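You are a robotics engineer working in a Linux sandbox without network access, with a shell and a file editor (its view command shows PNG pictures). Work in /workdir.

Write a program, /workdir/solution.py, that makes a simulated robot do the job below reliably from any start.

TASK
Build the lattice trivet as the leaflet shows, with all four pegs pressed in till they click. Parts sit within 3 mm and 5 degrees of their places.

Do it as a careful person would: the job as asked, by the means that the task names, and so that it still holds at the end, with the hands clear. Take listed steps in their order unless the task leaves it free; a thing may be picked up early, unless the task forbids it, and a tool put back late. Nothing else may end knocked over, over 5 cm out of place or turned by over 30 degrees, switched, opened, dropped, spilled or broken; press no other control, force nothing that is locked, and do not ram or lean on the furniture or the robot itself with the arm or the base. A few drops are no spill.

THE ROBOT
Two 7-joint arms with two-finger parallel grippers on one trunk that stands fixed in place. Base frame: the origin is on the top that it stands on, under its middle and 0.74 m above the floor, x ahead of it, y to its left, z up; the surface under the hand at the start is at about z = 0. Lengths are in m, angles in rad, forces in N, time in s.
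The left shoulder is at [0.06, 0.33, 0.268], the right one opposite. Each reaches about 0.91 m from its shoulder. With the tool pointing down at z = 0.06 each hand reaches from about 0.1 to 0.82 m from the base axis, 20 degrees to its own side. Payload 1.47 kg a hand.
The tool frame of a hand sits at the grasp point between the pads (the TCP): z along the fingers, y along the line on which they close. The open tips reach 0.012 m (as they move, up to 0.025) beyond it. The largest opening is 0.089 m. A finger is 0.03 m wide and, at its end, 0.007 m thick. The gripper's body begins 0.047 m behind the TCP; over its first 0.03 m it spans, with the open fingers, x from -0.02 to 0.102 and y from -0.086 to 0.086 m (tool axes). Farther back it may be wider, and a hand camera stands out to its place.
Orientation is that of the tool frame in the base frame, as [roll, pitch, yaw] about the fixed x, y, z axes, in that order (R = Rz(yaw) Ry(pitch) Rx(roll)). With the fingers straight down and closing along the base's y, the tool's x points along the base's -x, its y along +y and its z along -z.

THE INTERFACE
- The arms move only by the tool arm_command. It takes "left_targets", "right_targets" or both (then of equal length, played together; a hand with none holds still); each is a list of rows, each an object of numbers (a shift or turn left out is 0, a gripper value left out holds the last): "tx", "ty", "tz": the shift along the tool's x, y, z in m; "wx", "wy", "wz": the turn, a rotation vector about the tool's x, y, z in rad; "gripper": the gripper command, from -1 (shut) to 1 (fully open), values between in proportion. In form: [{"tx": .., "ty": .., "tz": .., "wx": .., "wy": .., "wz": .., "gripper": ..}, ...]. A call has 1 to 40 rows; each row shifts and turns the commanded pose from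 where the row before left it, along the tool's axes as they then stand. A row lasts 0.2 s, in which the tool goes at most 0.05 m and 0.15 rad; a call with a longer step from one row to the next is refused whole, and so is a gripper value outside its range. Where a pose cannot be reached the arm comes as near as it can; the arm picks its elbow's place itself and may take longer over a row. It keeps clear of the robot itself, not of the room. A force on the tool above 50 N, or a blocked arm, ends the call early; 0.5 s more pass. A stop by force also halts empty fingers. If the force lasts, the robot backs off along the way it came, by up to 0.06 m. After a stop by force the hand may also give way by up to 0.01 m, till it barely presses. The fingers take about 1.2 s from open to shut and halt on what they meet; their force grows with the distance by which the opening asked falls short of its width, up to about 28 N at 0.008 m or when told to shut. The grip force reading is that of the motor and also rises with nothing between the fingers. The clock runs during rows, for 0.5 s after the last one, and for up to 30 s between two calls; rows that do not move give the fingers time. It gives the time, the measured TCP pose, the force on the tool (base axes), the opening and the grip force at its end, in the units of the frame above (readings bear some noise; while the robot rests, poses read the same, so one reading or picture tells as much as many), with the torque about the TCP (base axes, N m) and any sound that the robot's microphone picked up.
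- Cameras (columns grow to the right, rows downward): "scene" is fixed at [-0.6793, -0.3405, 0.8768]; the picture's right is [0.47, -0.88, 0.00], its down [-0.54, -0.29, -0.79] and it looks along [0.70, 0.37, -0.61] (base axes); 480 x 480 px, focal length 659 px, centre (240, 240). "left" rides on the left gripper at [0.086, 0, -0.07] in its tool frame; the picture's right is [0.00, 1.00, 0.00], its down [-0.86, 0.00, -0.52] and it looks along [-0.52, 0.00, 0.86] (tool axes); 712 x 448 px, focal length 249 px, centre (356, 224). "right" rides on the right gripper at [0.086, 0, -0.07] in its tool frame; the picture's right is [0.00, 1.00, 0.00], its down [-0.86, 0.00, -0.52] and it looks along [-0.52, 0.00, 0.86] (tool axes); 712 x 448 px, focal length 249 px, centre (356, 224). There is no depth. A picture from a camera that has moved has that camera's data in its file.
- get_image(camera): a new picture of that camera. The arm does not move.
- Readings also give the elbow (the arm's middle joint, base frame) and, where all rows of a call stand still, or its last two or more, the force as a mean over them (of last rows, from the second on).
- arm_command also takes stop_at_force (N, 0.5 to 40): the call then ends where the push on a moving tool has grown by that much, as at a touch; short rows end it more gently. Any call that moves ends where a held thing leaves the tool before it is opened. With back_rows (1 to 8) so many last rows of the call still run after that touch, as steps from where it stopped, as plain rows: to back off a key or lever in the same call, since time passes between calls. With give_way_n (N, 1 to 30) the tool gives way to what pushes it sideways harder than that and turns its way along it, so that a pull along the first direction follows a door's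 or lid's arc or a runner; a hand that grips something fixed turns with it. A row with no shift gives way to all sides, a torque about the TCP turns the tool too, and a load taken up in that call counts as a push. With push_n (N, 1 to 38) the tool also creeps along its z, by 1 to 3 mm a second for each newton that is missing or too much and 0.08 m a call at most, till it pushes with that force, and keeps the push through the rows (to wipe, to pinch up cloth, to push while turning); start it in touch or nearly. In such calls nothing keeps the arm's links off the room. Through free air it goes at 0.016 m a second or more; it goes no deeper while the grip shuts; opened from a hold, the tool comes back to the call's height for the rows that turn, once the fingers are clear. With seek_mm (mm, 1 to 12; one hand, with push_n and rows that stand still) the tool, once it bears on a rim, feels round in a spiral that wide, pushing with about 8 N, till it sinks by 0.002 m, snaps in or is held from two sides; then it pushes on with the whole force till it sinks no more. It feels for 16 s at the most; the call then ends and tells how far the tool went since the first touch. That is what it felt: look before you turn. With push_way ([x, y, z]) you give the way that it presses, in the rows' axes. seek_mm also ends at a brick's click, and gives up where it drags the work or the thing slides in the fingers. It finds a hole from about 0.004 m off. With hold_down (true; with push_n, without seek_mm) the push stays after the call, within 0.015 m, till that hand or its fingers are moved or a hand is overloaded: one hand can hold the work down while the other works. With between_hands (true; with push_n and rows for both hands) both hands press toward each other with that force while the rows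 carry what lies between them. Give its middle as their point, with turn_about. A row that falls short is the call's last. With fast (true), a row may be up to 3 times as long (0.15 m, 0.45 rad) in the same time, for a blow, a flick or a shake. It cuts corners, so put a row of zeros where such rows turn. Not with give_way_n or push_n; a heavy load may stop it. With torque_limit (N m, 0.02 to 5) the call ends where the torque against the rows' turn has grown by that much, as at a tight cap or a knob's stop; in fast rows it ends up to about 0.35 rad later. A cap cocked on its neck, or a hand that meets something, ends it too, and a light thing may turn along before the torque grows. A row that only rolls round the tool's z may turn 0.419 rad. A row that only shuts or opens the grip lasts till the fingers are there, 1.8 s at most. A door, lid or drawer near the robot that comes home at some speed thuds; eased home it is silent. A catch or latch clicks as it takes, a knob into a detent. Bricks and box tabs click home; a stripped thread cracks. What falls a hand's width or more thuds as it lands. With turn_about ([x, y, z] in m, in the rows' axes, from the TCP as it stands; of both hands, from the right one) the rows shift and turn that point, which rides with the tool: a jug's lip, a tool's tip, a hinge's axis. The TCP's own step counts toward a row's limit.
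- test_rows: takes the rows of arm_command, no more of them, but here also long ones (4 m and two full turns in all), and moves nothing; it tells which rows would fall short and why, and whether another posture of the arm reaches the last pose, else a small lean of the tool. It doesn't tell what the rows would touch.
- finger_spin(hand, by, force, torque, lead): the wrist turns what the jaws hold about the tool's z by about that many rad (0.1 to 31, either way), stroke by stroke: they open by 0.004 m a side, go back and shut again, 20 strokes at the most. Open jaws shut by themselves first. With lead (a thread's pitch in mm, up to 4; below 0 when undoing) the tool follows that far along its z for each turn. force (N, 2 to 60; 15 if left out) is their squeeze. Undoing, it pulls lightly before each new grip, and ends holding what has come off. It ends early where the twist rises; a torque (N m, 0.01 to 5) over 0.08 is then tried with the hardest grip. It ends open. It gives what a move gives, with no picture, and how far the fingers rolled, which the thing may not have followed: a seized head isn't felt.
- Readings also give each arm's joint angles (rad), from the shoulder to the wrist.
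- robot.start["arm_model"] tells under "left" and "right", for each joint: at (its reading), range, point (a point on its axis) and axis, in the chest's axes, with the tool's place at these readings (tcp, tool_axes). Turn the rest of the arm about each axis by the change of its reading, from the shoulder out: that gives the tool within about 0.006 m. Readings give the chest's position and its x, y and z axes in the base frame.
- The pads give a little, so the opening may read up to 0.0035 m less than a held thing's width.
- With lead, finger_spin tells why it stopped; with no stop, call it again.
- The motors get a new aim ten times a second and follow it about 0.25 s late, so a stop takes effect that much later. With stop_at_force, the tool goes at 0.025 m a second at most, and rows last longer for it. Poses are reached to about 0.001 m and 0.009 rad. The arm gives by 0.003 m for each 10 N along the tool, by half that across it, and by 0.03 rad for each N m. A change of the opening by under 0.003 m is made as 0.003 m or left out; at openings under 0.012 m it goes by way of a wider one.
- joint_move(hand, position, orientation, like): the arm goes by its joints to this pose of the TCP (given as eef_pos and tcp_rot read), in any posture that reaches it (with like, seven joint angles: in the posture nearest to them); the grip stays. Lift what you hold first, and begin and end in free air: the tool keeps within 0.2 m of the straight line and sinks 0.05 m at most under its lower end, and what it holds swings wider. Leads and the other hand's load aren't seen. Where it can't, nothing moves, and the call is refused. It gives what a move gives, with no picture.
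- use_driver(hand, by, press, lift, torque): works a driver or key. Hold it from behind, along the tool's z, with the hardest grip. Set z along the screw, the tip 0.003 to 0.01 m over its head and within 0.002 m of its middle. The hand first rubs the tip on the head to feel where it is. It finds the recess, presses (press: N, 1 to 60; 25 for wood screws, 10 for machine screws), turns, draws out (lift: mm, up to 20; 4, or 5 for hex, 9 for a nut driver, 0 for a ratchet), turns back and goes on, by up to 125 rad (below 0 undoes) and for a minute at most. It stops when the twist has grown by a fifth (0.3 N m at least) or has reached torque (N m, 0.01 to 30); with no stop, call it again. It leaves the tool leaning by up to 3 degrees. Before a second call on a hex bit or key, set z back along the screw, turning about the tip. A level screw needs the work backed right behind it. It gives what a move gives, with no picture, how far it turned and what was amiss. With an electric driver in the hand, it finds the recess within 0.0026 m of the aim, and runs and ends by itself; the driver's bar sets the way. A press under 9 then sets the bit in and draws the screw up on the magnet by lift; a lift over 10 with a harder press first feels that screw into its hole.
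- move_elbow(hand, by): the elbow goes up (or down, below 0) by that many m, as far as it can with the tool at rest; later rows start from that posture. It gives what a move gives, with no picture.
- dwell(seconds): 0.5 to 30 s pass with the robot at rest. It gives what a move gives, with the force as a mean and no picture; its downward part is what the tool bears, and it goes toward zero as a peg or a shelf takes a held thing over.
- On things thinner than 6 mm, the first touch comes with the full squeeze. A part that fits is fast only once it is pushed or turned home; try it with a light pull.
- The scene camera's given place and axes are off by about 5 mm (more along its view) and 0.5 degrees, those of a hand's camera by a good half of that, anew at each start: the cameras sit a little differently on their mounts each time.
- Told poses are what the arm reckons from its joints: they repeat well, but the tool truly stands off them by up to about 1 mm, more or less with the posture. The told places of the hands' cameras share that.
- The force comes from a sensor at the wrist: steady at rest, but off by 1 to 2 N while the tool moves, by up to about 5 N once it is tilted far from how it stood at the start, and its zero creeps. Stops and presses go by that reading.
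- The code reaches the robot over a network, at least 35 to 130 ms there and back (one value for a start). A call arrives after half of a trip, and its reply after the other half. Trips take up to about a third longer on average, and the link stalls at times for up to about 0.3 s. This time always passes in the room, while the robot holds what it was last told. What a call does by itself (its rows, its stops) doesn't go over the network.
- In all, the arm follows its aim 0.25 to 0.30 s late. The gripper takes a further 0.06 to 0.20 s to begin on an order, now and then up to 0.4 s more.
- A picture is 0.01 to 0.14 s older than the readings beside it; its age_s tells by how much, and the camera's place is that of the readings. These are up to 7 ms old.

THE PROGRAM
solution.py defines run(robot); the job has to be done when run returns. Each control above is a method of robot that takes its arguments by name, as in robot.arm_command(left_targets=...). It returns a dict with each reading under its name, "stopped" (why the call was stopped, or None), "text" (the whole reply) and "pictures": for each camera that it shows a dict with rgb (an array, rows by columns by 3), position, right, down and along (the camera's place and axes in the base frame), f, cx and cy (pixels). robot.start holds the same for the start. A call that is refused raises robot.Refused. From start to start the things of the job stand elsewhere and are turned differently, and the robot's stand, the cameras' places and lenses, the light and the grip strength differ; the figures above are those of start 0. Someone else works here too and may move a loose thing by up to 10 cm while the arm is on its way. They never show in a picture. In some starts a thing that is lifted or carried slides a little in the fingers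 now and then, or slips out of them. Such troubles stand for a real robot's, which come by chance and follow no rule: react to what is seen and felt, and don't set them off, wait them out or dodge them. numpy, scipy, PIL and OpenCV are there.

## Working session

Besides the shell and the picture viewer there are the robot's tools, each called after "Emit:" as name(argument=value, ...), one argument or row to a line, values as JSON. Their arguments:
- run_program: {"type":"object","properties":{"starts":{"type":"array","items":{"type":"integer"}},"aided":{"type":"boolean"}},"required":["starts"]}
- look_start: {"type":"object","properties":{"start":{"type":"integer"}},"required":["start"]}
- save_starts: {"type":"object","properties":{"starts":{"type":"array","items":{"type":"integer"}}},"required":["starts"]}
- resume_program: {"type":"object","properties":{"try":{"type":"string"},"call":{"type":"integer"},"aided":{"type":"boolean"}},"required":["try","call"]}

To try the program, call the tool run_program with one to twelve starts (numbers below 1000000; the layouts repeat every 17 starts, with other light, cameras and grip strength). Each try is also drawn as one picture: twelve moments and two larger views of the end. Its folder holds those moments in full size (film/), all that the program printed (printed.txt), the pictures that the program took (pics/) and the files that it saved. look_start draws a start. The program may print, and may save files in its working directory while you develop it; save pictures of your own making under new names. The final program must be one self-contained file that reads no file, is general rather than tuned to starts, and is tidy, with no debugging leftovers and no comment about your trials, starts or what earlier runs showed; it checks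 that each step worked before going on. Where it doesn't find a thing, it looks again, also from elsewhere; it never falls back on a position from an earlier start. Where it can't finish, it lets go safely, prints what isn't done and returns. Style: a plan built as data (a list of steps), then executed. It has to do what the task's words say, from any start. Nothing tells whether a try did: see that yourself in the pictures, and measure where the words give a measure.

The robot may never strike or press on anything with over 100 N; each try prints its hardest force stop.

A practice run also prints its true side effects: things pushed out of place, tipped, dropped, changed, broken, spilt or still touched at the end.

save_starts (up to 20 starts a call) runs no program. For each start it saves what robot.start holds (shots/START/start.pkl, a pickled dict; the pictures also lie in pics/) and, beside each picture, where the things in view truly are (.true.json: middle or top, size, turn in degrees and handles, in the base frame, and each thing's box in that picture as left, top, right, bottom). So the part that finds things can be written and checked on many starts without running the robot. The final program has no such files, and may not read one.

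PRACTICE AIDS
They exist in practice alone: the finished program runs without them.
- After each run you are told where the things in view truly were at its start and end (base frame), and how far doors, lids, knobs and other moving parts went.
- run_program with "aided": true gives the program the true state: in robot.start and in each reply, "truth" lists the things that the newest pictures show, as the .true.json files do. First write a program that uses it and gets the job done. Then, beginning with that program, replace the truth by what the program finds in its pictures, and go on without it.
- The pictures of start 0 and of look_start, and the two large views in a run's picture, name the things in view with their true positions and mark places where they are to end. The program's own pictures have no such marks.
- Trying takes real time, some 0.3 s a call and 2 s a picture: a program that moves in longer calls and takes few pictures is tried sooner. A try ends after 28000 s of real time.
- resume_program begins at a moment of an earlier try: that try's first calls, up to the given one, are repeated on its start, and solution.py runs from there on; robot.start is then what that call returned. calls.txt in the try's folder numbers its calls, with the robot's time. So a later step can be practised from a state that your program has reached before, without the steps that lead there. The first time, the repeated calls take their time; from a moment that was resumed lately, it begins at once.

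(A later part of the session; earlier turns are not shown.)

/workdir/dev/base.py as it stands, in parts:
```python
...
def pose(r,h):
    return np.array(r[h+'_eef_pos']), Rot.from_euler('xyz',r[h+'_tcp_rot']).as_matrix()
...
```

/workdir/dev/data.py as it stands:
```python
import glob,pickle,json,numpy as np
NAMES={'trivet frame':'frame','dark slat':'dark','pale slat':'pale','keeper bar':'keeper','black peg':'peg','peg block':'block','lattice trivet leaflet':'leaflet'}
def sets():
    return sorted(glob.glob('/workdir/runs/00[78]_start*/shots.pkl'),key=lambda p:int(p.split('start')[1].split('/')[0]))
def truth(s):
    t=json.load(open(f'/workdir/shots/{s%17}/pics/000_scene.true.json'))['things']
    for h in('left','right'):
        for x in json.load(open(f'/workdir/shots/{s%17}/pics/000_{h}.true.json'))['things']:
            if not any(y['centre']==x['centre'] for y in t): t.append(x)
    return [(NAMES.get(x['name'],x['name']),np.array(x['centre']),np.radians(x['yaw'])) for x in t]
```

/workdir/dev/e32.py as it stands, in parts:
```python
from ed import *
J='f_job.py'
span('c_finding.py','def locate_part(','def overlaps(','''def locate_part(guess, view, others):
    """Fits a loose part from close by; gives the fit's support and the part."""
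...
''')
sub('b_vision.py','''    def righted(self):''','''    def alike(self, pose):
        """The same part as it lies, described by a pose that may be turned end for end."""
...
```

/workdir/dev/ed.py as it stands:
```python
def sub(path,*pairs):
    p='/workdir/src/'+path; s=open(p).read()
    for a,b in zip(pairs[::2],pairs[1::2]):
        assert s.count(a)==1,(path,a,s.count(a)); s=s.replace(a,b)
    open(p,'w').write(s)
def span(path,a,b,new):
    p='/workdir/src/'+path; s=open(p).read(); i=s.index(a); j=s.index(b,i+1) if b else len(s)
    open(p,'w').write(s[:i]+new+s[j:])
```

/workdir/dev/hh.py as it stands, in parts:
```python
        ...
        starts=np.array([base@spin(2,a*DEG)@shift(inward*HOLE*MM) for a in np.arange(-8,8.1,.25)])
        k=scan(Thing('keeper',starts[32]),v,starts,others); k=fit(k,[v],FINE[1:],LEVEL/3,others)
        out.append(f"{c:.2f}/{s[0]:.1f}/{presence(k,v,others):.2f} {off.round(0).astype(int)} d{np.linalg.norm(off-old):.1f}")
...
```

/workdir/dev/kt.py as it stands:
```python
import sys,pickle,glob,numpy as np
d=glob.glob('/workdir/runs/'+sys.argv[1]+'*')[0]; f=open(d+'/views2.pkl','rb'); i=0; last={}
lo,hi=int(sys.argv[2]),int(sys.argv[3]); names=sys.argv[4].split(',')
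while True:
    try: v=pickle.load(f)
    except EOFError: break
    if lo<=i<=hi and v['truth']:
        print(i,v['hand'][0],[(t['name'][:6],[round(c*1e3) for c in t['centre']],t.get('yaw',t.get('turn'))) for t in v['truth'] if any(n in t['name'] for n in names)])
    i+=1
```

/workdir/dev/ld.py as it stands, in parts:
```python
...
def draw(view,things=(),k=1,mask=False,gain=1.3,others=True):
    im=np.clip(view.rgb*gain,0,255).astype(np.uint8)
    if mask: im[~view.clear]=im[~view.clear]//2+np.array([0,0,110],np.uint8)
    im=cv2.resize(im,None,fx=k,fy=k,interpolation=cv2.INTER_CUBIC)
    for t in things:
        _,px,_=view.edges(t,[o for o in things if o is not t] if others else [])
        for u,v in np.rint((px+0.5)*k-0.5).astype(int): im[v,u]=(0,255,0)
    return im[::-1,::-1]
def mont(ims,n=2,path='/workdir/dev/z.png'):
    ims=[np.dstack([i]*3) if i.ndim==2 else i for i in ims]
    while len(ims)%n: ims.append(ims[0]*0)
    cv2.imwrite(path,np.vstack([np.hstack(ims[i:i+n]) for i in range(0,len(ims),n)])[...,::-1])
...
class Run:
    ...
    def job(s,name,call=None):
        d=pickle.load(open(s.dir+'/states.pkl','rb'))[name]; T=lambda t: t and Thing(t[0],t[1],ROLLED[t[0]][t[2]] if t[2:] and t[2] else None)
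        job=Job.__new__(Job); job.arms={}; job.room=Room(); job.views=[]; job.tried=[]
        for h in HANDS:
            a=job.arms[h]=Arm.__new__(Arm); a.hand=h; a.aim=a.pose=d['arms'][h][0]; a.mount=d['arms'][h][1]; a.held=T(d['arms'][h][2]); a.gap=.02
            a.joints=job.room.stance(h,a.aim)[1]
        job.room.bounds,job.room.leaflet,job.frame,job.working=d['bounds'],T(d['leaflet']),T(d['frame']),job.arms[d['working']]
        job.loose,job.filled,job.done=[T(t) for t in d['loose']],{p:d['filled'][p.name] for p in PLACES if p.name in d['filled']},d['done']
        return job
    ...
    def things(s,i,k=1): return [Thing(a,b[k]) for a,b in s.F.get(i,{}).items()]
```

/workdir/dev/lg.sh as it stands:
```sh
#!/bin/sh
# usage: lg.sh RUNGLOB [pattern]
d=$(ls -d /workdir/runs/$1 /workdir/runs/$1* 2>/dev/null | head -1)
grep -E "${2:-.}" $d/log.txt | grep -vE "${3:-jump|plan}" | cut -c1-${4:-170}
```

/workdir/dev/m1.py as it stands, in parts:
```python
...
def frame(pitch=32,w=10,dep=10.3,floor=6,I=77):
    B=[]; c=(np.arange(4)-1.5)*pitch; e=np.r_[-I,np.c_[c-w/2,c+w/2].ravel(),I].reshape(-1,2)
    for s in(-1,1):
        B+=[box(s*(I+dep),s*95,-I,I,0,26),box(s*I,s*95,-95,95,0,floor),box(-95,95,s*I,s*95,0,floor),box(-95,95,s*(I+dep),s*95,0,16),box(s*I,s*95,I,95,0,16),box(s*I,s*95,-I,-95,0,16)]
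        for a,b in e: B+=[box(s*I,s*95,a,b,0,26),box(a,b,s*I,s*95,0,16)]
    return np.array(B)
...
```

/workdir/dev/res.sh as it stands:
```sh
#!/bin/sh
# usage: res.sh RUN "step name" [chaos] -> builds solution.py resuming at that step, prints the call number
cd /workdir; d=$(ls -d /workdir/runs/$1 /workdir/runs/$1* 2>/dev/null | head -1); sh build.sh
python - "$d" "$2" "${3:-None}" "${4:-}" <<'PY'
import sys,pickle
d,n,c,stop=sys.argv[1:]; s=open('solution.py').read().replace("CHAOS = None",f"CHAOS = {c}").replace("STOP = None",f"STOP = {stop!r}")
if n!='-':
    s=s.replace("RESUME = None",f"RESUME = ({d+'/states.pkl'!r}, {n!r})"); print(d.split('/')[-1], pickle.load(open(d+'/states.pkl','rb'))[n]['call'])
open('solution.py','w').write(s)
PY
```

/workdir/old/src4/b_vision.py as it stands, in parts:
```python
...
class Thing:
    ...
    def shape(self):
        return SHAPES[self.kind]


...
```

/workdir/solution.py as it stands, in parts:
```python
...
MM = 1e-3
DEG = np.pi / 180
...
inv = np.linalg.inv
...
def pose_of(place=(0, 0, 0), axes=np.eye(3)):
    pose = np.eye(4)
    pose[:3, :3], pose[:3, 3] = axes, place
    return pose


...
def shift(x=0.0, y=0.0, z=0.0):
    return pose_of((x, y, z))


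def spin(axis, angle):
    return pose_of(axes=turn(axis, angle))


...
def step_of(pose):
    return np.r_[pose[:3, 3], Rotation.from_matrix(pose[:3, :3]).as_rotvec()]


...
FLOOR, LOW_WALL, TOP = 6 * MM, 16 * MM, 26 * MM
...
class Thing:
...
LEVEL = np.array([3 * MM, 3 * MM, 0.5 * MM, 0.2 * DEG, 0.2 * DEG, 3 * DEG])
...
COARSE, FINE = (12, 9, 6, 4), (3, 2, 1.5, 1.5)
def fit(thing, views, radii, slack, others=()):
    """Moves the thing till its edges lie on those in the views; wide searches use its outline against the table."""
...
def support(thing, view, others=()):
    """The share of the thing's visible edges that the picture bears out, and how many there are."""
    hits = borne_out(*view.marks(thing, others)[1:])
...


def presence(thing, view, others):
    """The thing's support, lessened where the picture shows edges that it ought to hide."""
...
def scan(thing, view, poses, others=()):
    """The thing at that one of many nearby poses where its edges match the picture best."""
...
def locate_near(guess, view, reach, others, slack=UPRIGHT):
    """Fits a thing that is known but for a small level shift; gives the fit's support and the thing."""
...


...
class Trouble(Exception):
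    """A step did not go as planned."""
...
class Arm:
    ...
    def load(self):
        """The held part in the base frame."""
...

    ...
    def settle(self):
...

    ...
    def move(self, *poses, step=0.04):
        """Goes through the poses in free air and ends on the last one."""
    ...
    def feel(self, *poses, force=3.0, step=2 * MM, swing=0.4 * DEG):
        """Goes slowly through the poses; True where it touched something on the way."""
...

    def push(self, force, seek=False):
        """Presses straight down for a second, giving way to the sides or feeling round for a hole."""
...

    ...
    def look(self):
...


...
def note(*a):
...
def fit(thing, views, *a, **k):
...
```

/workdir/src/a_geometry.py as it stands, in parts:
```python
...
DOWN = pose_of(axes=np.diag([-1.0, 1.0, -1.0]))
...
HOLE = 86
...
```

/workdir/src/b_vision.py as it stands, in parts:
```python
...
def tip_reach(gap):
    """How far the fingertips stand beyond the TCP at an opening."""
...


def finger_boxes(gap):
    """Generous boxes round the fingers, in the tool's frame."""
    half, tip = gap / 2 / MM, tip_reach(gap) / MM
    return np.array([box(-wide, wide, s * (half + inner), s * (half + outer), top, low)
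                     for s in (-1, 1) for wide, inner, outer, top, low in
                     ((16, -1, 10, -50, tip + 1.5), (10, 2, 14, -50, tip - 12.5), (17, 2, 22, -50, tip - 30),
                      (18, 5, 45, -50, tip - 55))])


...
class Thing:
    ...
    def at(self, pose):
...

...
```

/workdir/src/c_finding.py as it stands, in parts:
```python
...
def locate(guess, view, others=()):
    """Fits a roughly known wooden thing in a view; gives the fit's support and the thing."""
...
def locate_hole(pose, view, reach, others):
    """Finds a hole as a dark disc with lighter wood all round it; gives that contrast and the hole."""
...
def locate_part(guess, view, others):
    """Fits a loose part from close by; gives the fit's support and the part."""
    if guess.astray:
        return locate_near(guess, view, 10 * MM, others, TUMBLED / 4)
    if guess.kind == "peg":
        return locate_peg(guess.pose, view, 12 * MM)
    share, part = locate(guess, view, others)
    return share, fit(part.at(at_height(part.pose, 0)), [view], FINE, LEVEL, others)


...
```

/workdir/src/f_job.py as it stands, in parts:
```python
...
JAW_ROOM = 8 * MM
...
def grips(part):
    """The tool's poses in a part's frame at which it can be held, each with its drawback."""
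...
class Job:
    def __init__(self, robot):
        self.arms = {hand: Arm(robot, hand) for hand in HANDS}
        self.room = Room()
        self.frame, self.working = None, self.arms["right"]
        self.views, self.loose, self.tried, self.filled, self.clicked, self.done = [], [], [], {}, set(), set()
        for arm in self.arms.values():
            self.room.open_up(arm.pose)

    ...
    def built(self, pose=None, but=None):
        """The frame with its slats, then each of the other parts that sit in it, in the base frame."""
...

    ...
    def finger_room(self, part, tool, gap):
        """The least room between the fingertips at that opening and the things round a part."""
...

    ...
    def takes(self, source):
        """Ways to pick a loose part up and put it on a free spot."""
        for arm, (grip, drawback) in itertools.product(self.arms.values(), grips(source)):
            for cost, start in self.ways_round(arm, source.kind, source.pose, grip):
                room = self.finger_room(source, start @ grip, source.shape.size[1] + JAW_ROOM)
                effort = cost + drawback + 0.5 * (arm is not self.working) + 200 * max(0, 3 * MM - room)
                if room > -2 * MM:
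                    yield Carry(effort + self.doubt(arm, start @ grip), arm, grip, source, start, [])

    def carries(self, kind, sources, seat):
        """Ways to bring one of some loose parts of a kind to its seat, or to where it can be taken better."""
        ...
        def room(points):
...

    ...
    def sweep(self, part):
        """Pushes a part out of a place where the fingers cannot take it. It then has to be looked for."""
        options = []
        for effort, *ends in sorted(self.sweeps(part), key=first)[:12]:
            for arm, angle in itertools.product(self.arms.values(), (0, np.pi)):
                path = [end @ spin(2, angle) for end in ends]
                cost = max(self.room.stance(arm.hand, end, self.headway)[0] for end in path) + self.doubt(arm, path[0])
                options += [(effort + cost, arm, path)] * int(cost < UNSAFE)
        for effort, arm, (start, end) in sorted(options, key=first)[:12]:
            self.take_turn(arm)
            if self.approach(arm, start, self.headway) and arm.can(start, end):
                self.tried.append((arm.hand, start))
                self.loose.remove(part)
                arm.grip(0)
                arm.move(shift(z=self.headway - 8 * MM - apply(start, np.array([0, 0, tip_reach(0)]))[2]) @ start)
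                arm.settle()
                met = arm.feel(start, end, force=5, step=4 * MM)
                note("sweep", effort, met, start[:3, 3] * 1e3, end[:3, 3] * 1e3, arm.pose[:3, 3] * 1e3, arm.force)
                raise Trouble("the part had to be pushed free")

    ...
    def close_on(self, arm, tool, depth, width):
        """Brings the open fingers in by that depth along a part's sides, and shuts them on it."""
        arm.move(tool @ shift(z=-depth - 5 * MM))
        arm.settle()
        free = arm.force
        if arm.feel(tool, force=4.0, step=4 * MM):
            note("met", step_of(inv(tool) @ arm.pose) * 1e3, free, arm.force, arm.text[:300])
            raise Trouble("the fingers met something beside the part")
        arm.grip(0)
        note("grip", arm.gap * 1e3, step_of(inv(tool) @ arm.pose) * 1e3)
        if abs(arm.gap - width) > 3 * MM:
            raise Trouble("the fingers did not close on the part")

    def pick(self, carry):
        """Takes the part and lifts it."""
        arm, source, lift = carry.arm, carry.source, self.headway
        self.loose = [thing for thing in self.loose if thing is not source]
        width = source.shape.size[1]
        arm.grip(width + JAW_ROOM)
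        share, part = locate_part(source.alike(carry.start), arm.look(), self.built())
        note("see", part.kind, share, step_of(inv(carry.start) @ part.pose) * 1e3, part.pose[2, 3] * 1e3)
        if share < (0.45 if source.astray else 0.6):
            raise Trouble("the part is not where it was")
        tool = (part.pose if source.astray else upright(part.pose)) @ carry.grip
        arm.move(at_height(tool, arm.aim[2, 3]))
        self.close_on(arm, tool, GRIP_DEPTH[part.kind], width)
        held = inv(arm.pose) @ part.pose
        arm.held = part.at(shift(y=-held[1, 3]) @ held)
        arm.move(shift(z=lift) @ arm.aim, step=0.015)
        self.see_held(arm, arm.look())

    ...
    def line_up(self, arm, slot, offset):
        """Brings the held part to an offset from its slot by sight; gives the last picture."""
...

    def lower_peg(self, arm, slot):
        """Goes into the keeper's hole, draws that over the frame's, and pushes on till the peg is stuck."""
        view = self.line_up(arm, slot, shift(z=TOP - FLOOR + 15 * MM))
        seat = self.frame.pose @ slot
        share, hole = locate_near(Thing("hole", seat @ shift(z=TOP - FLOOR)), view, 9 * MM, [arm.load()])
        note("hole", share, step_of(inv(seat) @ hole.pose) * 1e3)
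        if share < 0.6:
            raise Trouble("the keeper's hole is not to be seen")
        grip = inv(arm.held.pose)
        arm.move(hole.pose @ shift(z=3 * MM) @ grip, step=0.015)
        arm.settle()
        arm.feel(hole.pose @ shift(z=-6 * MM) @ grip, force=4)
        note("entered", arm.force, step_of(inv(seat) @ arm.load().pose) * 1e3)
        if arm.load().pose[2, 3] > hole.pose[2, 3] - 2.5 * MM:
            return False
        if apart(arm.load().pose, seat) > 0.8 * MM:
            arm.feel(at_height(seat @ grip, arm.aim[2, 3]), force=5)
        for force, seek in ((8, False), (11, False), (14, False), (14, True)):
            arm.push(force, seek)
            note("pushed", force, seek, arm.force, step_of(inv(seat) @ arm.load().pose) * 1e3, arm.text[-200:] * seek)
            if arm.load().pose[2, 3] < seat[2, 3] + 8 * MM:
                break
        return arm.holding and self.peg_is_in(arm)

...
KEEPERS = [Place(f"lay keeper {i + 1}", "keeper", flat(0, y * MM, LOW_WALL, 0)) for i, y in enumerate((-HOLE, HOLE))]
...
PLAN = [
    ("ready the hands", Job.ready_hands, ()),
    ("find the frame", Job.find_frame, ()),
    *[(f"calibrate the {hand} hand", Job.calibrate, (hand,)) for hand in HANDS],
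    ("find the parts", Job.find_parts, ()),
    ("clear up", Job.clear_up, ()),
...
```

```bash
cd /workdir/dev && python - <<'E'
from ed import *
sub('f_job.py','''        share, hole = locate_near(Thing("hole", seat @ shift(z=TOP - FLOOR)), view, 9 * MM, [arm.load()])
        note("hole", share, step_of(inv(seat) @ hole.pose) * 1e3)
        if share < 0.6:
            raise Trouble("the keeper's hole is not to be seen")
        grip = inv(arm.held.pose)
        arm.move(hole.pose @ shift(z=3 * MM) @ grip, step=0.015)
        arm.settle()
        arm.feel(hole.pose @ shift(z=-6 * MM) @ grip, force=4)
''','''        mouth, grip = pose_of(self.see_hole(view, slot, arm.load()), seat[:3, :3]), inv(arm.held.pose)
        arm.move(mouth @ shift(z=3 * MM) @ grip, step=0.015)
        arm.settle()
        arm.feel(mouth @ shift(z=-6 * MM) @ grip, force=4)
''','''> hole.pose[2, 3] - 2.5 * MM:''','''> mouth[2, 3] - 2.5 * MM:''',
'''    def lower_peg(self''','''    def see_hole(self, view, slot, peg):
        """The middle of the keeper's hole over a peg's slot. A keeper that does not show it has to be looked for."""
        place = KEEPERS[int(slot[1, 3] > 0)]
        contrast, hole = locate_hole(self.frame.pose @ shift(*slot[:2, 3], TOP), view, 13 * MM, [peg])
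        swings = [hole.pose @ spin(2, yaw * DEG) @ shift(-slot[0, 3], 0, LOW_WALL - TOP) for yaw in np.arange(-8, 8.1, 0.25)]
        others = [*self.built(but=place), peg]
        keeper = scan(Thing("keeper", self.frame.pose @ place.pose), view, np.array(swings), others)
        keeper = fit(keeper, [view], FINE[1:], LEVEL / 3, others)
        note("hole", contrast, step_of(inv(self.frame.pose @ shift(*slot[:2, 3])) @ hole.pose) * 1e3, support(hole, view, [peg]), presence(keeper, view, others))
        if contrast < 0.7 or support(hole, view, [peg])[0] + presence(keeper, view, others) < 1.15:
            del self.filled[place]
            self.done.discard(place.name)
            raise Trouble("the keeper's hole is not to be seen")
        return hole.pose[:3, 3]

    def lower_peg(self''')
E
cd .. && sh dev/res.sh 039_start42 "start peg 1" None "check the trivet" && cat >> solution.py <<'E'

def _tr(arm, what):
    arm.look(); T = arm.robot.truth or []
    note('EXP', what, 'F', arm.force, 'tips', arm.tips * 1e3, [(t['name'][:6], [round(c * 1e3) for c in t['centre']], t.get('tilt')) for t in T if t['name'][:5] in ('trive', 'keepe') or t['name'] == 'black peg' and t['centre'][2] > 0.0205])
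_n = [0]
def _lower(self, arm, slot):
    view = self.line_up(arm, slot, shift(z=TOP - FLOOR + 15 * MM))
    seat = self.frame.pose @ slot
    mouth, grip = pose_of(self.see_hole(view, slot, arm.load()), seat[:3, :3]), inv(arm.held.pose)
    arm.move(mouth @ shift(z=3 * MM) @ grip, step=0.015)
    arm.settle()
    arm.feel(mouth @ shift(z=-6 * MM) @ grip, force=4)
    note("entered", arm.force, step_of(inv(seat) @ arm.load().pose) * 1e3)
    _tr(arm, 'in')
    if _n[0] == 0:
        arm.feel(mouth @ shift(z=-0 * MM) @ grip, force=6); _tr(arm, 'lifted 6')
        arm.feel(mouth @ shift(z=-6 * MM) @ grip, force=4)
    if _n[0] == 1:
        arm.push(6); _tr(arm, 'pushed 6')
        arm.feel(mouth @ shift(z=-0 * MM) @ grip, force=6); _tr(arm, 'lifted 6')
        arm.feel(mouth @ shift(z=-6 * MM) @ grip, force=4)
    _n[0] += 1
    if _n[0] > 1: arm.push(5)
    note("pushed", arm.force, step_of(inv(seat) @ arm.load().pose) * 1e3)
    arm.grip(arm.gap + 8 * MM); _tr(arm, 'released')
    return True
Job.lower_peg = _lower
_pp = Job.press_peg
def _pp2(job, place):
    _pp(job, place); _tr(job.working, 'pressed')
PLAN[:] = [(n, _pp2 if a is _pp else a, x) for n, a, x in PLAN]
E
```

```text
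039_start42 542
```

Emit:
resume_program(
  try="039_start42",
  call=542,
  aided=true,
)

```text
start 42: the program ran to its end; ended at 1423 s after 478 calls; force stops 0; side effects: none; picture: runs/040_start42/film.png
truly, at the start (base frame, m): trivet frame middle [0.27, 0.091, 0.013], turned -122.0 degrees; dark slat middle [0.331, 0.252, 0.01], turned -32.0 degrees; pale slat middle [0.175, -0.018, 0.01], turned -46.0 degrees; dark slat middle [0.405, 0.274, 0.01], turned -48.0 degrees; pale slat middle [0.148, -0.049, 0.01], turned -45.0 degrees; dark slat middle [0.495, 0.253, 0.01], turned -44.0 degrees; pale slat middle [0.115, -0.09, 0.01], turned -44.0 degrees; dark slat middle [0.537, 0.261, 0.01], turned -42.0 degrees; pale slat middle [0.101, -0.161, 0.01], turned -39.0 degrees; keeper bar middle [0.636, 0.249, 0.005], turned -32.0 degrees; keeper bar middle [0.064, -0.218, 0.005], turned -47.0 degrees; black peg middle [0.406, -0.021, 0.019], turned -132.0 degrees; black peg middle [0.372, -0.058, 0.019], turned -132.0 degrees; black peg middle [0.339, -0.095, 0.019], turned -132.0 degrees; black peg middle [0.305, -0.132, 0.019], turned -132.0 degrees; lattice trivet leaflet middle [0.521, -0.15, 0.133], turned -135.0 degrees
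truly, at the end (base frame, m): trivet frame middle [0.271, 0.088, 0.013], turned -122.0 degrees; dark slat middle [0.312, 0.062, 0.016], turned -122.0 degrees; pale slat middle [0.246, 0.047, 0.016], turned -32.0 degrees; dark slat middle [0.285, 0.079, 0.016], turned -122.0 degrees; pale slat middle [0.263, 0.074, 0.016], turned -32.0 degrees; dark slat middle [0.258, 0.096, 0.016], turned -122.0 degrees; pale slat middle [0.279, 0.101, 0.016], turned -32.0 degrees; dark slat middle [0.231, 0.113, 0.016], turned -122.0 degrees; pale slat middle [0.297, 0.128, 0.016], turned 148.0 degrees; keeper bar middle [0.344, 0.043, 0.021], turned -122.0 degrees; keeper bar middle [0.158, 0.111, 0.009], turned -122.0 degrees; black peg middle [0.39, 0.115, 0.021], turned -123.0 degrees; black peg middle [0.298, -0.031, 0.021], turned -125.0 degrees; black peg middle [0.202, 0.185, 0.008], turned -149.0 degrees; black peg middle [0.11, 0.04, 0.008], turned 53.0 degrees; lattice trivet leaflet middle [0.521, -0.15, 0.133], turned -135.0 degrees
press in peg 3: the peg does not go home
lay keeper 2: the part does not sit in its place
clear up: the part had to be pushed free
clear up: no hand can carry the part
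clear up: no hand can carry the part
clear up: no hand can carry the part
clear up: no hand can carry the part
Not done: clear up, lay keeper 2, press in peg 3, press in peg 4, check the trivet, stand back
real 959 views 98 MB 381 cpu 251
```

```bash
cd /workdir && sh dev/lg.sh 040 'EXP|STEP|entered|pushed|press|hole|TROUBLE' 'xxx' 330 | sed "s/'trivet'/F/;s/'keeper'/K/g;s/'black '/P/g;s/, /,/g"
```

```text
[0|544] STEP start peg 1
[4|568] hole 1.82 [-0.65  0.37 26.   -0.    0.    0.  ] (1.0,64) 0.8421
[4|571] entered [-0.1 -0.8  2.3] [ 0.27 -0.39 15.08 -1.41 -1.45 -4.01]
[5|573] EXP in F [ 0.  -0.3  2.4] tips 43.13 [(F,[273,90,13],0),(K,[345,44,21],0),(K,[198,134,21],0),(P,[299,-29,35],2)]
[6|576] EXP lifted 6 F [-0.2 -0.1 -0.2] tips 48.33 [(F,[273,90,13],0),(K,[345,44,21],0),(K,[198,134,21],0),(P,[299,-30,40],2)]
[6|577] pushed [-0.8 -1.   2.4] [ 0.65 -0.71 15.08 -3.41 -1.45 -4.  ]
[7|580] EXP released F [-0.2 -0.3 -0.2] tips 42.28 [(F,[272,89,13],0),(K,[346,43,21],0),(K,[195,130,21],0),(P,[299,-30,35],2)]
[7|582] STEP start peg 2
[11|606] hole 1.851 [ 0.47 -0.62 26.    0.    0.    0.  ] (1.0,64) 0.6872
[11|609] entered [-0.3  1.5  1.8] [-0.7   0.31 14.61 -1.12  2.72 -0.07]
[12|611] EXP in F [-0.5  1.8  2.1] tips 43.03 [(F,[272,89,13],0),(K,[346,43,21],0),(K,[195,130,21],0),(P,[391,116,36],1),(P,[299,-30,35],3)]
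[13|614] EXP pushed 6 F [-0.8 -0.8  6.1] tips 41.63 [(F,[272,89,13],0),(K,[346,43,21],0),(K,[195,130,21],0),(P,[391,116,35],2),(P,[299,-30,35],2)]
[14|617] EXP lifted 6 F [ 0.3 -0.2 -0.3] tips 47.23 [(F,[272,88,13],0),(K,[344,42,21],0),(K,[194,130,21],0),(P,[391,117,40],2),(P,[298,-31,35],2)]
[14|619] pushed [-0.8 -0.1  3.4] [-0.7  -0.11 14.11 -1.3   0.72 -1.06]
[15|622] EXP released F [0.1 0.  0. ] tips 40.88 [(F,[271,88,13],0),(K,[344,43,21],0),(K,[194,130,21],0),(P,[390,116,35],5),(P,[299,-29,30],9)]
[15|626] STEP start peg 3
[19|654] hole 1.359 [-5.91  3.69 25.99  0.   -0.    0.  ] (0.69,64) 0.9695
[19|657] entered [ 0.2 -0.4 -0.2] [ 5.74 -3.33 13.78  3.11 -1.25 -0.71]
[20|659] EXP in F [ 0.  -0.4 -0.2] tips 40.83 [(F,[271,88,13],0),(K,[344,43,21],0),(K,[194,129,21],0),(P,[390,116,35],5),(P,[299,-29,30],9),(P,[147,57,34],0)]
[20|660] pushed [ 0.3 -1.4  6.4] [ 4.78 -3.73 10.88  3.12  1.75 -0.72]
[21|663] EXP released F [0.1 0.  0.1] tips 37.88 [(F,[271,88,13],0),(K,[344,43,21],0),(K,[194,129,21],0),(P,[390,116,35],5),(P,[299,-29,30],9),(P,[147,57,31],0)]
[21|667] STEP start peg 4
[25|693] hole 2.268 [-5.85 -0.09 25.99  0.    0.    0.  ] (1.0,54) 0.7651
[25|696] entered [ 0.  -0.3  0. ] [ 5.49  0.11 14.2  -1.12 -1.33  1.81]
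[26|698] EXP in F [-0.1 -0.3  0.1] tips 41.73 [(F,[271,88,13],0),(K,[344,43,21],0),(K,[194,129,21],0),(P,[390,116,35],5),(P,[299,-29,30],9),(P,[241,201,35],1),(P,[147,57,31],0)]
[26|699] pushed [-0.1 -0.8  4.4] [ 4.99 -0.07 10.41 -3.11  2.68  2.82]
[27|702] EXP released F [ 0.1 -0.2 -0.3] tips 38.18 [(F,[271,88,13],0),(K,[344,43,21],0),(K,[194,129,21],0),(P,[390,116,35],5),(P,[299,-29,30],9),(P,[241,202,31],0),(P,[147,57,31],0)]
[27|706] STEP press in peg 1
[28|718] press 8 9.528 [-1.4 -3.9 10.9]
[28|719] press 13 8.628 [-1.8 -3.5 15.2]
[28|720] press 17 5.928 [-1.  -4.6 16.7]
[28|721] press 21 4.628 [-1.4 -1.9 19.7]
[28|722] press 25 0.02878 [-2.7 -2.2 25.7]
[29|727] EXP pressed F [-0.2 -0.3 -0.5] tips 68.4 [(F,[271,88,13],0),(K,[344,43,21],0),(K,[194,129,21],0),(P,[390,116,35],5),(P,[298,-31,21],0),(P,[241,202,31],0),(P,[147,57,31],0)]
[29|727] STEP press in peg 2
[30|739] press 8 13.3 [ 0.1 -0.3  7.1]
[30|740] press 13 12.4 [-0.7 -1.6 12.9]
[30|741] press 17 8.001 [-1.8 -3.1 16.1]
[30|742] press 21 4.601 [-1.9 -3.8 20.7]
[30|743] press 25 4.202 [-0.2 -1.2 23.4]
[30|744] press 29 -0.5984 [-2.7 -3.6 30.5]
[31|749] EXP pressed F [-0.2 -0.4 -0.2] tips 67.5 [(F,[271,88,13],0),(K,[344,43,21],0),(K,[194,129,21],0),(P,[390,115,21],0),(P,[298,-31,21],0),(P,[241,202,31],0),(P,[147,57,31],0)]
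[31|749] STEP press in peg 3
[32|765] press 8 9.863 [-1.  -1.8  8.4]
[32|766] press 13 9.663 [ 0.  -0.8 11.6]
[32|767] press 17 9.467 [-0.1 -0.8 16.7]
[32|768] press 21 9.373 [-0.1 -1.8 22.2]
[32|769] press 25 9.189 [ 0.6 -0.4 25.5]
[32|770] press 29 8.906 [ 0.9 -0.1 27.1]
[32|771] press 33 8.641 [ 1.5  0.2 32. ]
[32|772] press 38 8.211 [ 2.4  0.3 37.2]
[32|773] press 38 7.686 [ 3.7 -0.9 37.7]
[32|773] TROUBLE the peg does not go home
[32|773] STEP recover0
[41|805] in place press in peg 1 0.94 [-0.16  2.29  4.99 -0.02  0.02 -0.  ]
[41|805] in place press in peg 2 0.9204 [-0.92 -0.34  2.    0.01 -0.   -0.  ]
[41|805] in place press in peg 3 0.3282 [-0.83  0.96  0.5   0.    0.   -0.  ]
[41|805] in place press in peg 4 0.3448 [-2.   -1.32  0.49  0.01 -0.01 -0.  ]
[41|805] STEP clear up0
[41|805] STEP lay keeper 2
[41|815] press 6 -10.2 [ 0.2 -0.4 -0.1]
[41|815] TROUBLE the part does not sit in its place
[41|815] STEP recover1
[50|847] in place press in peg 1 0.9004 [-0.12  1.1   2.49 -0.02  0.    0.  ]
[50|847] in place press in peg 2 0.8608 [-2.18 -0.36  4.5   0.   -0.01 -0.  ]
[50|847] in place press in peg 3 0.08929 [ 0.31 -1.31  2.99  0.02 -0.01 -0.  ]
[50|847] in place press in peg 4 0.1043 [-2.11 -1.52  0.99  0.02 -0.01 -0.  ]
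[56|865] STEP clear up1
[56|877] TROUBLE the part had to be pushed free
[56|877] STEP recover2
[65|909] in place press in peg 1 0.94 [-0.12  2.09  4.49 -0.02  0.    0.  ]
[65|909] in place press in peg 2 0.76 [-1.14 -0.34  2.49 -0.   -0.01  0.  ]
[65|909] in place press in peg 3 -0.03676 [ 0.82 -1.28 11.    0.02  0.06  0.  ]
[65|909] in place press in peg 4 0.006803 [-1.65 -1.43  0.01 -0.02  0.01  0.  ]
[71|928] STEP clear up2
[71|928] TROUBLE no hand can carry the part
[71|928] STEP recover3
[80|961] in place press in peg 1 1 [-0.06 -0.05  0.   -0.   -0.01 -0.  ]
[80|961] in place press in peg 2 0.9204 [-0.03  0.97  2.5  -0.    0.   -0.  ]
[80|961] in place press in peg 3 -0.2255 [ 1.72 -1.43  0.   -0.03 -0.01 -0.  ]
[80|961] in place press in peg 4 -0.1863 [ 0.59 -1.48  0.   -0.03  0.02  0.  ]
[80|961] STEP clear up3
[80|961] TROUBLE no hand can carry the part
[80|961] STEP recover4
[89|990] in place press in peg 1 0.9 [-0.11  1.15  2.49 -0.02  0.01  0.  ]
[89|990] in place press in peg 2 0.8392 [-1.1  -0.37  2.49 -0.01 -0.01 -0.  ]
[89|990] in place press in peg 3 -0.04762 [1.27 1.52 4.49 0.02 0.02 0.  ]
[89|990] in place press in peg 4 0.1462 [-1.59 -1.63  0.   -0.01  0.01  0.  ]
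[89|990] STEP clear up4
[89|990] TROUBLE no hand can carry the part
[89|990] STEP recover5
[98|1019] in place press in peg 1 0.963 [ 0.96  1.94  2.5   0.    0.   -0.  ]
[98|1019] in place press in peg 2 0.9035 [-0.03  0.93  2.51  0.    0.    0.  ]
[98|1019] in place press in peg 3 -0.087 [ 0.25 -1.48 -0.   -0.01  0.01  0.  ]
[98|1019] in place press in peg 4 0.02381 [-2.81 -0.74 15.5   0.07 -0.02 -0.  ]
[98|1019] STEP clear up5
[98|1019] TROUBLE no hand can carry the part
```

```bash
cd /workdir && for s in 44 47 49; do echo "== $s"; grep -B4 TROUBLE runs/039_start$s/log.txt | grep -v jump | cut -c1-170; done; cd dev; python kt.py 039_start47 60 80 keeper | cut -c1-120 | awk 'NR%2'; python kt.py 039_start49 58 64 keeper | cut -c1-120
```

```text
== 44
left_finger_gap: 0.0252
left_gripper_force: 0.1
left_joint angles: [-0.745, -0.695, -0.023, 2.257, -0.014, 1.581, -1.199]
left_elbow: [-0.0491, 
[63|531] TROUBLE the fingers met something beside the part
== 47
[68|533] see keeper 0.224 [-8.2   3.41 -0.02 -0.03  0.05 -1.4 ] -0.0187
[68|533] TROUBLE the part is not where it was
--
[85|601] held (0.9, 197) [-0.04 -0.17 -0.26 -0.11 -4.08  1.9 ] 17.3 T[-1.  0.  0.] tilt 0
[85|604]    ! joint_move stopped (right hand): the held thing left the tool; the commanded pose is now the measured one 
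[85|604] TROUBLE the right arm stopped (right hand): the held thing left the tool; the commanded pose is now the measured one
== 49
[60|466] see keeper 0.1316 [ -8.57  -2.39   0.29   0.07  -0.1  -20.  ] -0.009725
[60|466] TROUBLE the part is not where it was
60 l [('keeper', [516, 456, 5], -32.0), ('keeper', [136, -157, 50], -48.0)]
62 l [('keeper', [516, 456, 5], -32.0), ('keeper', [356, 94, 37], -132.0)]
64 l [('keeper', [516, 456, 5], -32.0), ('keeper', [354, 95, 21], -132.0)]
66 l [('keeper', [199, 10, 50], -60.0), ('keeper', [354, 95, 21], -132.0)]
68 r [('keeper', [224, -61, 5], -61.0), ('keeper', [354, 95, 21], -132.0)]
70 r [('keeper', [224, -61, 5], -61.0), ('keeper', [354, 95, 21], -132.0)]
72 l [('keeper', [224, -61, 5], -61.0), ('keeper', [354, 95, 21], -132.0)]
74 l [('keeper', [224, -61, 5], -61.0), ('keeper', [354, 95, 21], -132.0)]
76 l [('keeper', [224, -61, 5], -61.0), ('keeper', [354, 95, 21], -132.0)]
78 l [('keeper', [224, -61, 5], -61.0), ('keeper', [354, 95, 21], -132.0)]
80 l [('keeper', [224, -61, 5], -61.0), ('keeper', [354, 95, 21], -132.0)]
58 l [('keeper', [374, 46, 21], -123.0), ('keeper', [44, -156, 5], -48.0)]
59 l [('keeper', [374, 46, 21], -123.0), ('keeper', [44, -156, 5], -48.0)]
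60 l [('keeper', [374, 46, 21], -123.0), ('keeper', [44, -156, 5], -48.0)]
61 l [('keeper', [374, 46, 21], -123.0), ('keeper', [44, -156, 5], -48.0)]
62 l [('keeper', [374, 46, 21], -123.0), ('keeper', [44, -156, 5], -48.0)]
63 r [('keeper', [374, 46, 21], -123.0), ('keeper', [44, -156, 5], -48.0)]
64 r [('keeper', [374, 46, 21], -123.0), ('keeper', [44, -156, 5], -48.0)]
```

```bash
cd /workdir && grep -A9 "STEP lay keeper 2" runs/039_start44/log.txt | head -8 | cut -c1-190;  grep -A9 "STEP lay keeper 2" runs/039_start49/log.txt | head -8 | cut -c1-190; cd dev; python - <<'E'
from ld import *
ims=[]
for r,i in (('039_start44',62),('039_start49',59)):
    R=Run(r); v=R.view(i); ims.append(draw(v,R.things(i)))
    S=pickle.load(open(R.dir+'/states.pkl','rb')); 
    for k in ('clear up','lay keeper 2'):
        if k in S: print(r,k,[(t[0],(t[1][:3,3]*1e3).round(),round(np.degrees(np.arctan2(t[1][1,0],t[1][0,0])))) for t in S[k]['loose'] if t[0]=='keeper'])
mont(ims,2)
E
```

```text
[59|476] STEP lay keeper 2
[59|476] plan [(7.2, 'l', 0, 0, False), (7.2, 'l', 0, 0, False), (7.4, 'l', -32, 0, False), (7.9, 'l', 32, 0, False)]
[59|478]    test ther arm; short by 0.029 m and 0.122 rad; no clear posture reaches the last pose from here; it does with the tool turned by [-0.157, -0.209, 0.0] rad about the base axes)
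[59|478] cannot left
[59|480]    test  other arm; short by 0.03 m and 0.122 rad; no clear posture reaches the last pose from here; it does with the tool turned by [-0.209, 0.157, 0.0] rad about the base axes)
[59|480] cannot left
[59|482]    test other arm; short by 0.022 m and 0.087 rad; no clear posture reaches the last pose from here; it does with the tool turned by [-0.209, 0.157, 0.0] rad about the base axes)
[59|482] cannot left
[59|453] STEP lay keeper 2
[59|453] plan [(6.7, 'l', 0, 0, False), (6.8, 'l', 0, 0, False), (8.1, 'l', -32, 0, False), (8.3, 'l', 0, 0, True)]
[59|455]    test ther arm; short by 0.031 m and 0.105 rad; no clear posture reaches the last pose from here; it does with the tool turned by [-0.017, -0.262, 0.0] rad about the base axes)
[59|455] cannot left
[59|457]    test e other arm; short by 0.03 m and 0.14 rad; no clear posture reaches the last pose from here; it does with the tool turned by [-0.175, 0.192, 0.0] rad about the base axes)
[59|457] cannot left
[59|460] jump left [0.44 0.12 0.14] [ 0.32  0.02  0.19  2.29 -0.01  0.83 -1.62] 0.1025
[59|461] jump left [ 0.12 -0.15  0.13] [ 0.39  0.33  1.11  2.13 -0.38  0.9  -2.26] 0.004482
039_start44 lay keeper 2 [('keeper', array([  81., -186.,   -1.]), 144)]
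039_start49 lay keeper 2 [('keeper', array([  41., -171.,   -0.]), 132)]
```

View /workdir/dev/z.png

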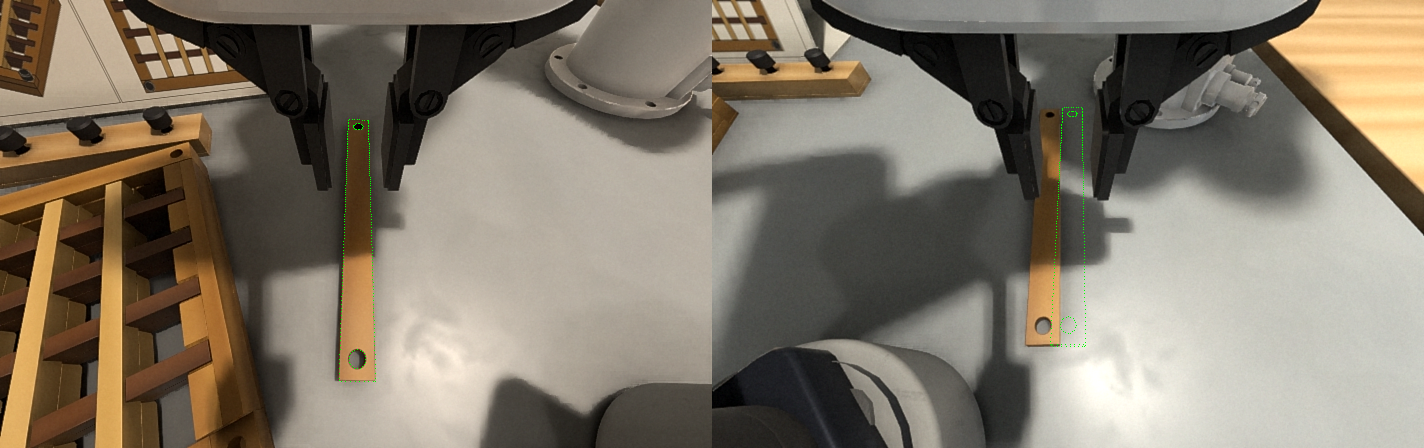

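```bash
cd /workdir && grep -E "^\[6[0-3]\|" runs/039_start44/log.txt | grep -v test | cut -c1-190; grep -h "\] met" runs/03[0-9]*/log.txt | cut -c1-110 | head -20; cat src/d_kinematics.py | sed -n 1,158p | grep -n "def \|GRIPPER" | cut -c1-170
```

```text
[60|496] see keeper 0.9064 [ 4.44  3.93  1.32  0.49 -3.05  4.01] -0.01582
[60|501] grip 17.1 [-0.2   0.42 -0.26 -3.59 -2.01  4.78]
[61|504] held (0.97, 165) [-0.16  0.14  0.06 -0.2   1.65 -2.87] 17.1 T[-1. -1. -0.] tilt 0
[61|506] jump left [ 0.04 -0.15  0.12] [ 0.44  0.5   1.27  2.12 -0.59  0.95 -1.73] 0.006806
[61|507] jump left [ 0.23 -0.1   0.12] [ 1.12  0.12  0.08  2.21 -0.01  0.81  0.15] 0.04649
[61|508] jump left [ 0.23 -0.1   0.07] [ 1.15  0.22  0.04  2.25 -0.01  0.67  0.15] 0.08357
[62|511] held (0.92, 166) [ 0.23 -0.04 -0.05 -0.14 -0.5  -0.82] 17.1 T[-1.  0.  0.] tilt 0
[62|514] put away [-0.63 -0.23  0.07 -0.22 -0.13 -0.71] [ 0.5 -0.1 -0.3]
[62|516] plan [(3.3, 'r', 0, 0, False), (3.3, 'r', 0, 0, False), (3.4, 'l', 0, 0, False), (3.6, 'l', 0, 0, False)]
[62|517] jump left [ 0.23 -0.1   0.19] [ 0.76  0.02  0.43  2.11 -0.01  1.    0.15] 0.004118
[62|518] jump left [0.43 0.26 0.29] [ 0.01 -0.34  0.21  2.19 -0.01  1.29 -0.53] 0.01091
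[62|519] jump left [0.25 0.52 0.36] [-0.75 -0.7  -0.02  2.26 -0.01  1.58 -1.2 ] 0.005938
[62|522] jump right [ 0.2  -0.05  0.12] [ 1.13 -0.38 -0.02  2.74 -0.01  0.78 -0.98] 0.02539
[62|523] jump right [ 0.2  -0.05  0.07] [ 1.13 -0.23 -0.03  2.79 -0.01  0.58 -0.98] 0.0362
[63|527] see keeper 0.9449 [ 1.51 -0.17  0.5   0.02 -3.6  -2.61] 0.4954
[63|531] met [-0.04 -0.15 -5.05 -2.59 -0.    2.78] [ 0.   0.  -0.3] [ 0.   0.1 -0.2] time: 614.5
[63|531] TROUBLE the fingers met something beside the part
[63|531] STEP recover0
[63|536] jump right [ 0.33 -0.13  0.36] [ 0.61 -0.65  0.1   2.3  -0.11  1.29  0.72] 0.01341
[32|960] met [-0.57  0.26 -4.11  0.07  3.01  1.17] [-0.4 -1.2  0.4] [-0.7 -1.6  1.4] time: 1378.7
[48|1023] met [ 0.28  0.29 -1.81 -4.19  0.29  2.48] [-0.6 -0.2 -0.7] [-0.9  0.3  0. ] time: 1502.7
[63|531] met [-0.04 -0.15 -5.05 -2.59 -0.    2.78] [ 0.   0.  -0.3] [ 0.   0.1 -0.2] time: 614.5
[122|837] met [ 0.37  0.2  -3.85  2.58 -4.01 -3.87] [ 0.4 -0.2  0.3] [ 0.4 -0.6  0.8] time: 1042.9
[138|898] met [ 0.74  0.02 -2.04  1.14 -3.61 -2.1 ] [ 0.   0.8 -0.3] [-0.2  0.8  0.3] time: 1157.6
[154|961] met [-0.19  0.09 -3.99  0.41  2.   -1.6 ] [ 0.  -0.4  0.2] [-0.1 -0.8  0.5] time: 1281.5
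[170|1023] met [-0.07  0.03 -3.95 -1.59  0.   -1.74] [ 0.   0.7 -0.1] [0.1 0.7 0.4] time: 1407.2
[186|1086] met [ 0.07  0.23 -4.34  0.59  0.    1.74] [ 0.2  0.  -0.1] [ 0.  -0.8  0.7] time: 1526.2
12:GRIPPER = np.array([(0, 0, 3, 22), (55, 0, -82, 22), (84, 0, -82, 22), (-30, 0, -97, 20),
22:def chain(hand, joints):
35:def postures(hand, tool):
58:def nearest_posture(hand, tool, like):
64:def strain(joints):
72:def crowding(room):
76:def balls(hand, joints, riding):
86:    def __init__(self):
90:    def open_up(self, pose, radius=0.15):
93:    def from_leaflet(self, points):
98:    def on_table(self, points):
104:    def clearance(self, hand, joints, riding=GRIPPER, other=None, floor=-1.0):
117:    def stance(self, hand, tool, hover=0.0, other=None):
129:    def route(self, hand, start, goal, riding, other, floor):
133:        def headroom(joints):
137:        def leg(one, two):
144:        def exits(end):
```

```bash
cd /workdir/dev && python - <<'E'
from ed import *
sub('f_job.py','''        free = arm.force
        if arm.feel(tool, force=4.0, step=4 * MM):
            note("met", step_of(inv(tool) @ arm.pose) * 1e3, free, arm.force, arm.text[:300])
            raise''','''        if all(arm.feel(tool, force=4.0, step=4 * MM) for _ in range(2)):
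            note("met", step_of(inv(tool) @ arm.pose) * 1e3, arm.force)
            self.bumps += 1
            raise''',
'''        self.frame, self.working = None, self.arms["right"]
''','''        self.frame, self.working, self.bumps = None, self.arms["right"], 0
''',
'''        """Ways to pick a loose part up and put it on a free spot."""
''','''        """Ways to pick a loose part up and put it on a free spot. After each bump the fingers are given more room."""
''',
'''+ 200 * max(0, 3 * MM - room)
                if room > -2 * MM:
''','''+ 300 * (1 + 2 * self.bumps) * max(0, 3 * MM - room)
                if room > min(1.5 * self.bumps - 2, 1) * MM:
''',
'''        arm.held = part.at(shift(y=-held[1, 3]) @ held)
''','''        arm.held, self.bumps = part.at(shift(y=-held[1, 3]) @ held), 0
''',
'''                self.loose.remove(part)
                arm.grip(0)
''','''                self.loose.remove(part)
                self.bumps = 0
                arm.grip(0)
''')
sub('c_finding.py','''    share, part = locate(guess, view, others)
    return share, fit(part''','''    for aside in (0, -14 * MM, 14 * MM):
        share, part = locate(guess.at(guess.pose @ shift(y=aside)), view, others)
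        if share > 0.6:
            break
    return share, fit(part''')
E
sed -i 's/job.views=\[\]; job.tried=\[\]/job.views=[]; job.tried=[]; job.bumps=0/' ld.py
cat > x8.py <<'E'
from ld import *
R=Run('039_start48'); job=R.job('clear up3')
src=[p for p in job.loose if p.kind=='keeper']
for b in range(3):
    job.bumps=b
    cs=sorted(job.carries('keeper',src,job.frame.pose@KEEPERS[1].pose),key=lambda c:c.effort)
    print(b,[(round(float(c.effort),1),c.arm.hand[0],round(c.grip[0,3]*1e3),round(np.arcsin(c.grip[0,2])/DEG),not c.goals,round(job.finger_room(c.source,c.start@c.grip,.0252)*1e3,1)) for c in cs[:7]])
R=Run('039_start49'); job=R.job('lay keeper 2'); g=R.F[59]['keeper']; k=[p for p in job.loose if p.kind=='keeper'][0]
s,p=locate_part(k,R.view(59),job.built()); print(s,p.middle)
E
python x8.py | cut -c1-300
```

```text
0 [(2.3, 'r', 0, 0, False, np.float64(1.3)), (2.6, 'r', 0, 0, False, np.float64(1.3)), (3.0, 'l', 0, 0, False, np.float64(1.3)), (3.0, 'l', 0, 0, False, np.float64(1.3)), (3.6, 'r', -32, 0, False, np.float64(1.1)), (3.8, 'r', -32, 0, False, np.float64(-0.4)), (3.9, 'r', 32, 0, False, np.float64(1.1)
1 [(3.4, 'r', 0, 0, False, np.float64(1.3)), (3.6, 'r', 0, 0, False, np.float64(1.3)), (4.0, 'l', 0, 0, False, np.float64(1.3)), (4.0, 'l', 0, 0, False, np.float64(1.3)), (4.8, 'r', -32, 0, False, np.float64(1.1)), (5.0, 'r', 32, 0, False, np.float64(1.1)), (5.1, 'l', -32, 0, False, np.float64(1.1))
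2 [(4.4, 'r', 0, 0, False, np.float64(1.3)), (4.7, 'r', 0, 0, False, np.float64(1.3)), (5.0, 'l', 0, 0, False, np.float64(1.3)), (5.1, 'l', 0, 0, False, np.float64(1.3)), (5.9, 'r', -32, 0, False, np.float64(1.1)), (6.1, 'r', 32, 0, False, np.float64(1.1)), (6.3, 'l', -32, 0, False, np.float64(1.1))
0.8778135048231511 [ 0.05 -0.16  0.  ]
```

```bash
cd /workdir/dev && python - <<'E'
from ed import *
sub('b_vision.py','(10, 2, 14, -50, tip - 12.5)','(10, 2, 14, -50, tip - 8)')
E
python x8.py | cut -c1-300 | sed 's/np.float64//g'; cat > x9.py <<'E'
from ld import *
for d in sorted(glob.glob('/workdir/runs/035*')+glob.glob('/workdir/runs/039*')):
    R=Run.__new__(Run); R.dir=d; job=R.job('make room for the slats'); out=[]
    for p in job.loose:
        if p.kind in ('dark','pale','keeper'):
            out.append(round(max(job.finger_room(p,p.pose@g,p.shape.size[1]+JAW_ROOM) for g,_ in grips(p)[:3])*1e3))
    w=[round(job.finger_room(job.frame,job.frame.pose@spin(2,a*DEG)@shift(0,HOLE*MM,7*MM+tip_reach(.018))@DOWN,.026)*1e3) for a in (0,90,180,270)]
    job=R.job('make room for the pegs')
    w2=[max(round(job.finger_room(job.frame,job.frame.pose@spin(2,a*DEG)@shift(x*MM,HOLE*MM,7*MM+tip_reach(.018))@DOWN,.026)*1e3,1) for x in range(-48,49,16)) for a in (0,180)]
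    print(d[-11:],out,w,[float(x) for x in w2])
E
python x9.py | cut -c1-200
```

```text
0 [(4.1, 'r', -32, 0, False, (-1.4)), (4.8, 'l', -32, 0, False, (-1.4)), (4.9, 'r', 32, 0, False, (-1.4)), (5.3, 'l', 32, 0, False, (-1.4)), (6.1, 'r', -32, 0, True, (-1.4)), (6.5, 'r', -62, 0, True, (-2.0)), (6.7, 'l', -32, 0, True, np.flo
1 []
2 []
0.8778135048231511 [ 0.05 -0.16  0.  ]
035_start34 [4, 4, 13, 13, 5, 5, 5, 13, 5, 13] [3, 3, 3, 3] [3.0, 3.0]
035_start35 [4, 13, 3, 6, 6, 6, 10, 5, 12, 13] [3, 3, 3, 3] [3.0, 3.0]
035_start36 [3, 4, 6, 13, 5, 6, 5, 14, 14, 13] [3, 3, 3, 3] [3.0, 3.0]
035_start37 [4, 4, 5, 6, 5, 6, 13, 10, 11, 8] [3, 3, 3, 3] [3.0, 3.0]
035_start38 [4, 4, 5, 6, 5, 6, 14, 13, 13, 12] [3, 3, 3, 3] [3.0, 3.0]
035_start39 [4, 4, 6, 6, 13, 6, 6, 13, 10, 7] [3, 3, 3, 3] [3.0, 3.0]
035_start40 [4, 4, 6, 6, 6, 6, 14, 12, 13, 12] [3, 3, 3, 3] [3.0, 3.0]
035_start41 [4, 4, 13, 6, 6, 6, 13, 13, 6, 13] [3, 3, 3, 3] [3.0, 3.0]
035_start46 [4, 10, 4, 13, 13, 10, 6, 6, 2, 3] [3, 3, 3, 3] [3.0, 3.0]
039_start42 [4, 5, 4, 6, 5, 6, 13, 13, 13, 13] [3, 3, 3, 3] [3.0, 3.0]
039_start43 [3, 4, 5, 5, 6, 6, 14, 10, 14, 10] [3, 3, 3, 3] [3.0, 3.0]
039_start44 [3, 4, 5, 6, 13, 6, 5, 13, 13, 14] [3, 3, 3, 3] [3.0, 3.0]
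039_start45 [4, 3, 13, 6, 6, 13, 6, 5, 4, 2] [3, 3, 3, 3] [3.0, 3.0]
039_start47 [4, 3, 13, 5, 6, 6, 11, 5, 11, 13] [3, 3, 3, 3] [3.0, 3.0]
039_start48 [4, 4, 13, 6, 5, 3, 5, 12, 12, 13] [3, 3, 3, 3] [3.0, 3.0]
039_start49 [4, 4, 6, 6, 5, 5, 13, 13, 13, 13] [3, 3, 3, 3] [3.0, 3.0]
039_start50 [4, 4, 5, 13, 5, 5, 6, 13, 8, 7] [3, 3, 3, 3] [3.0, 3.0]
```

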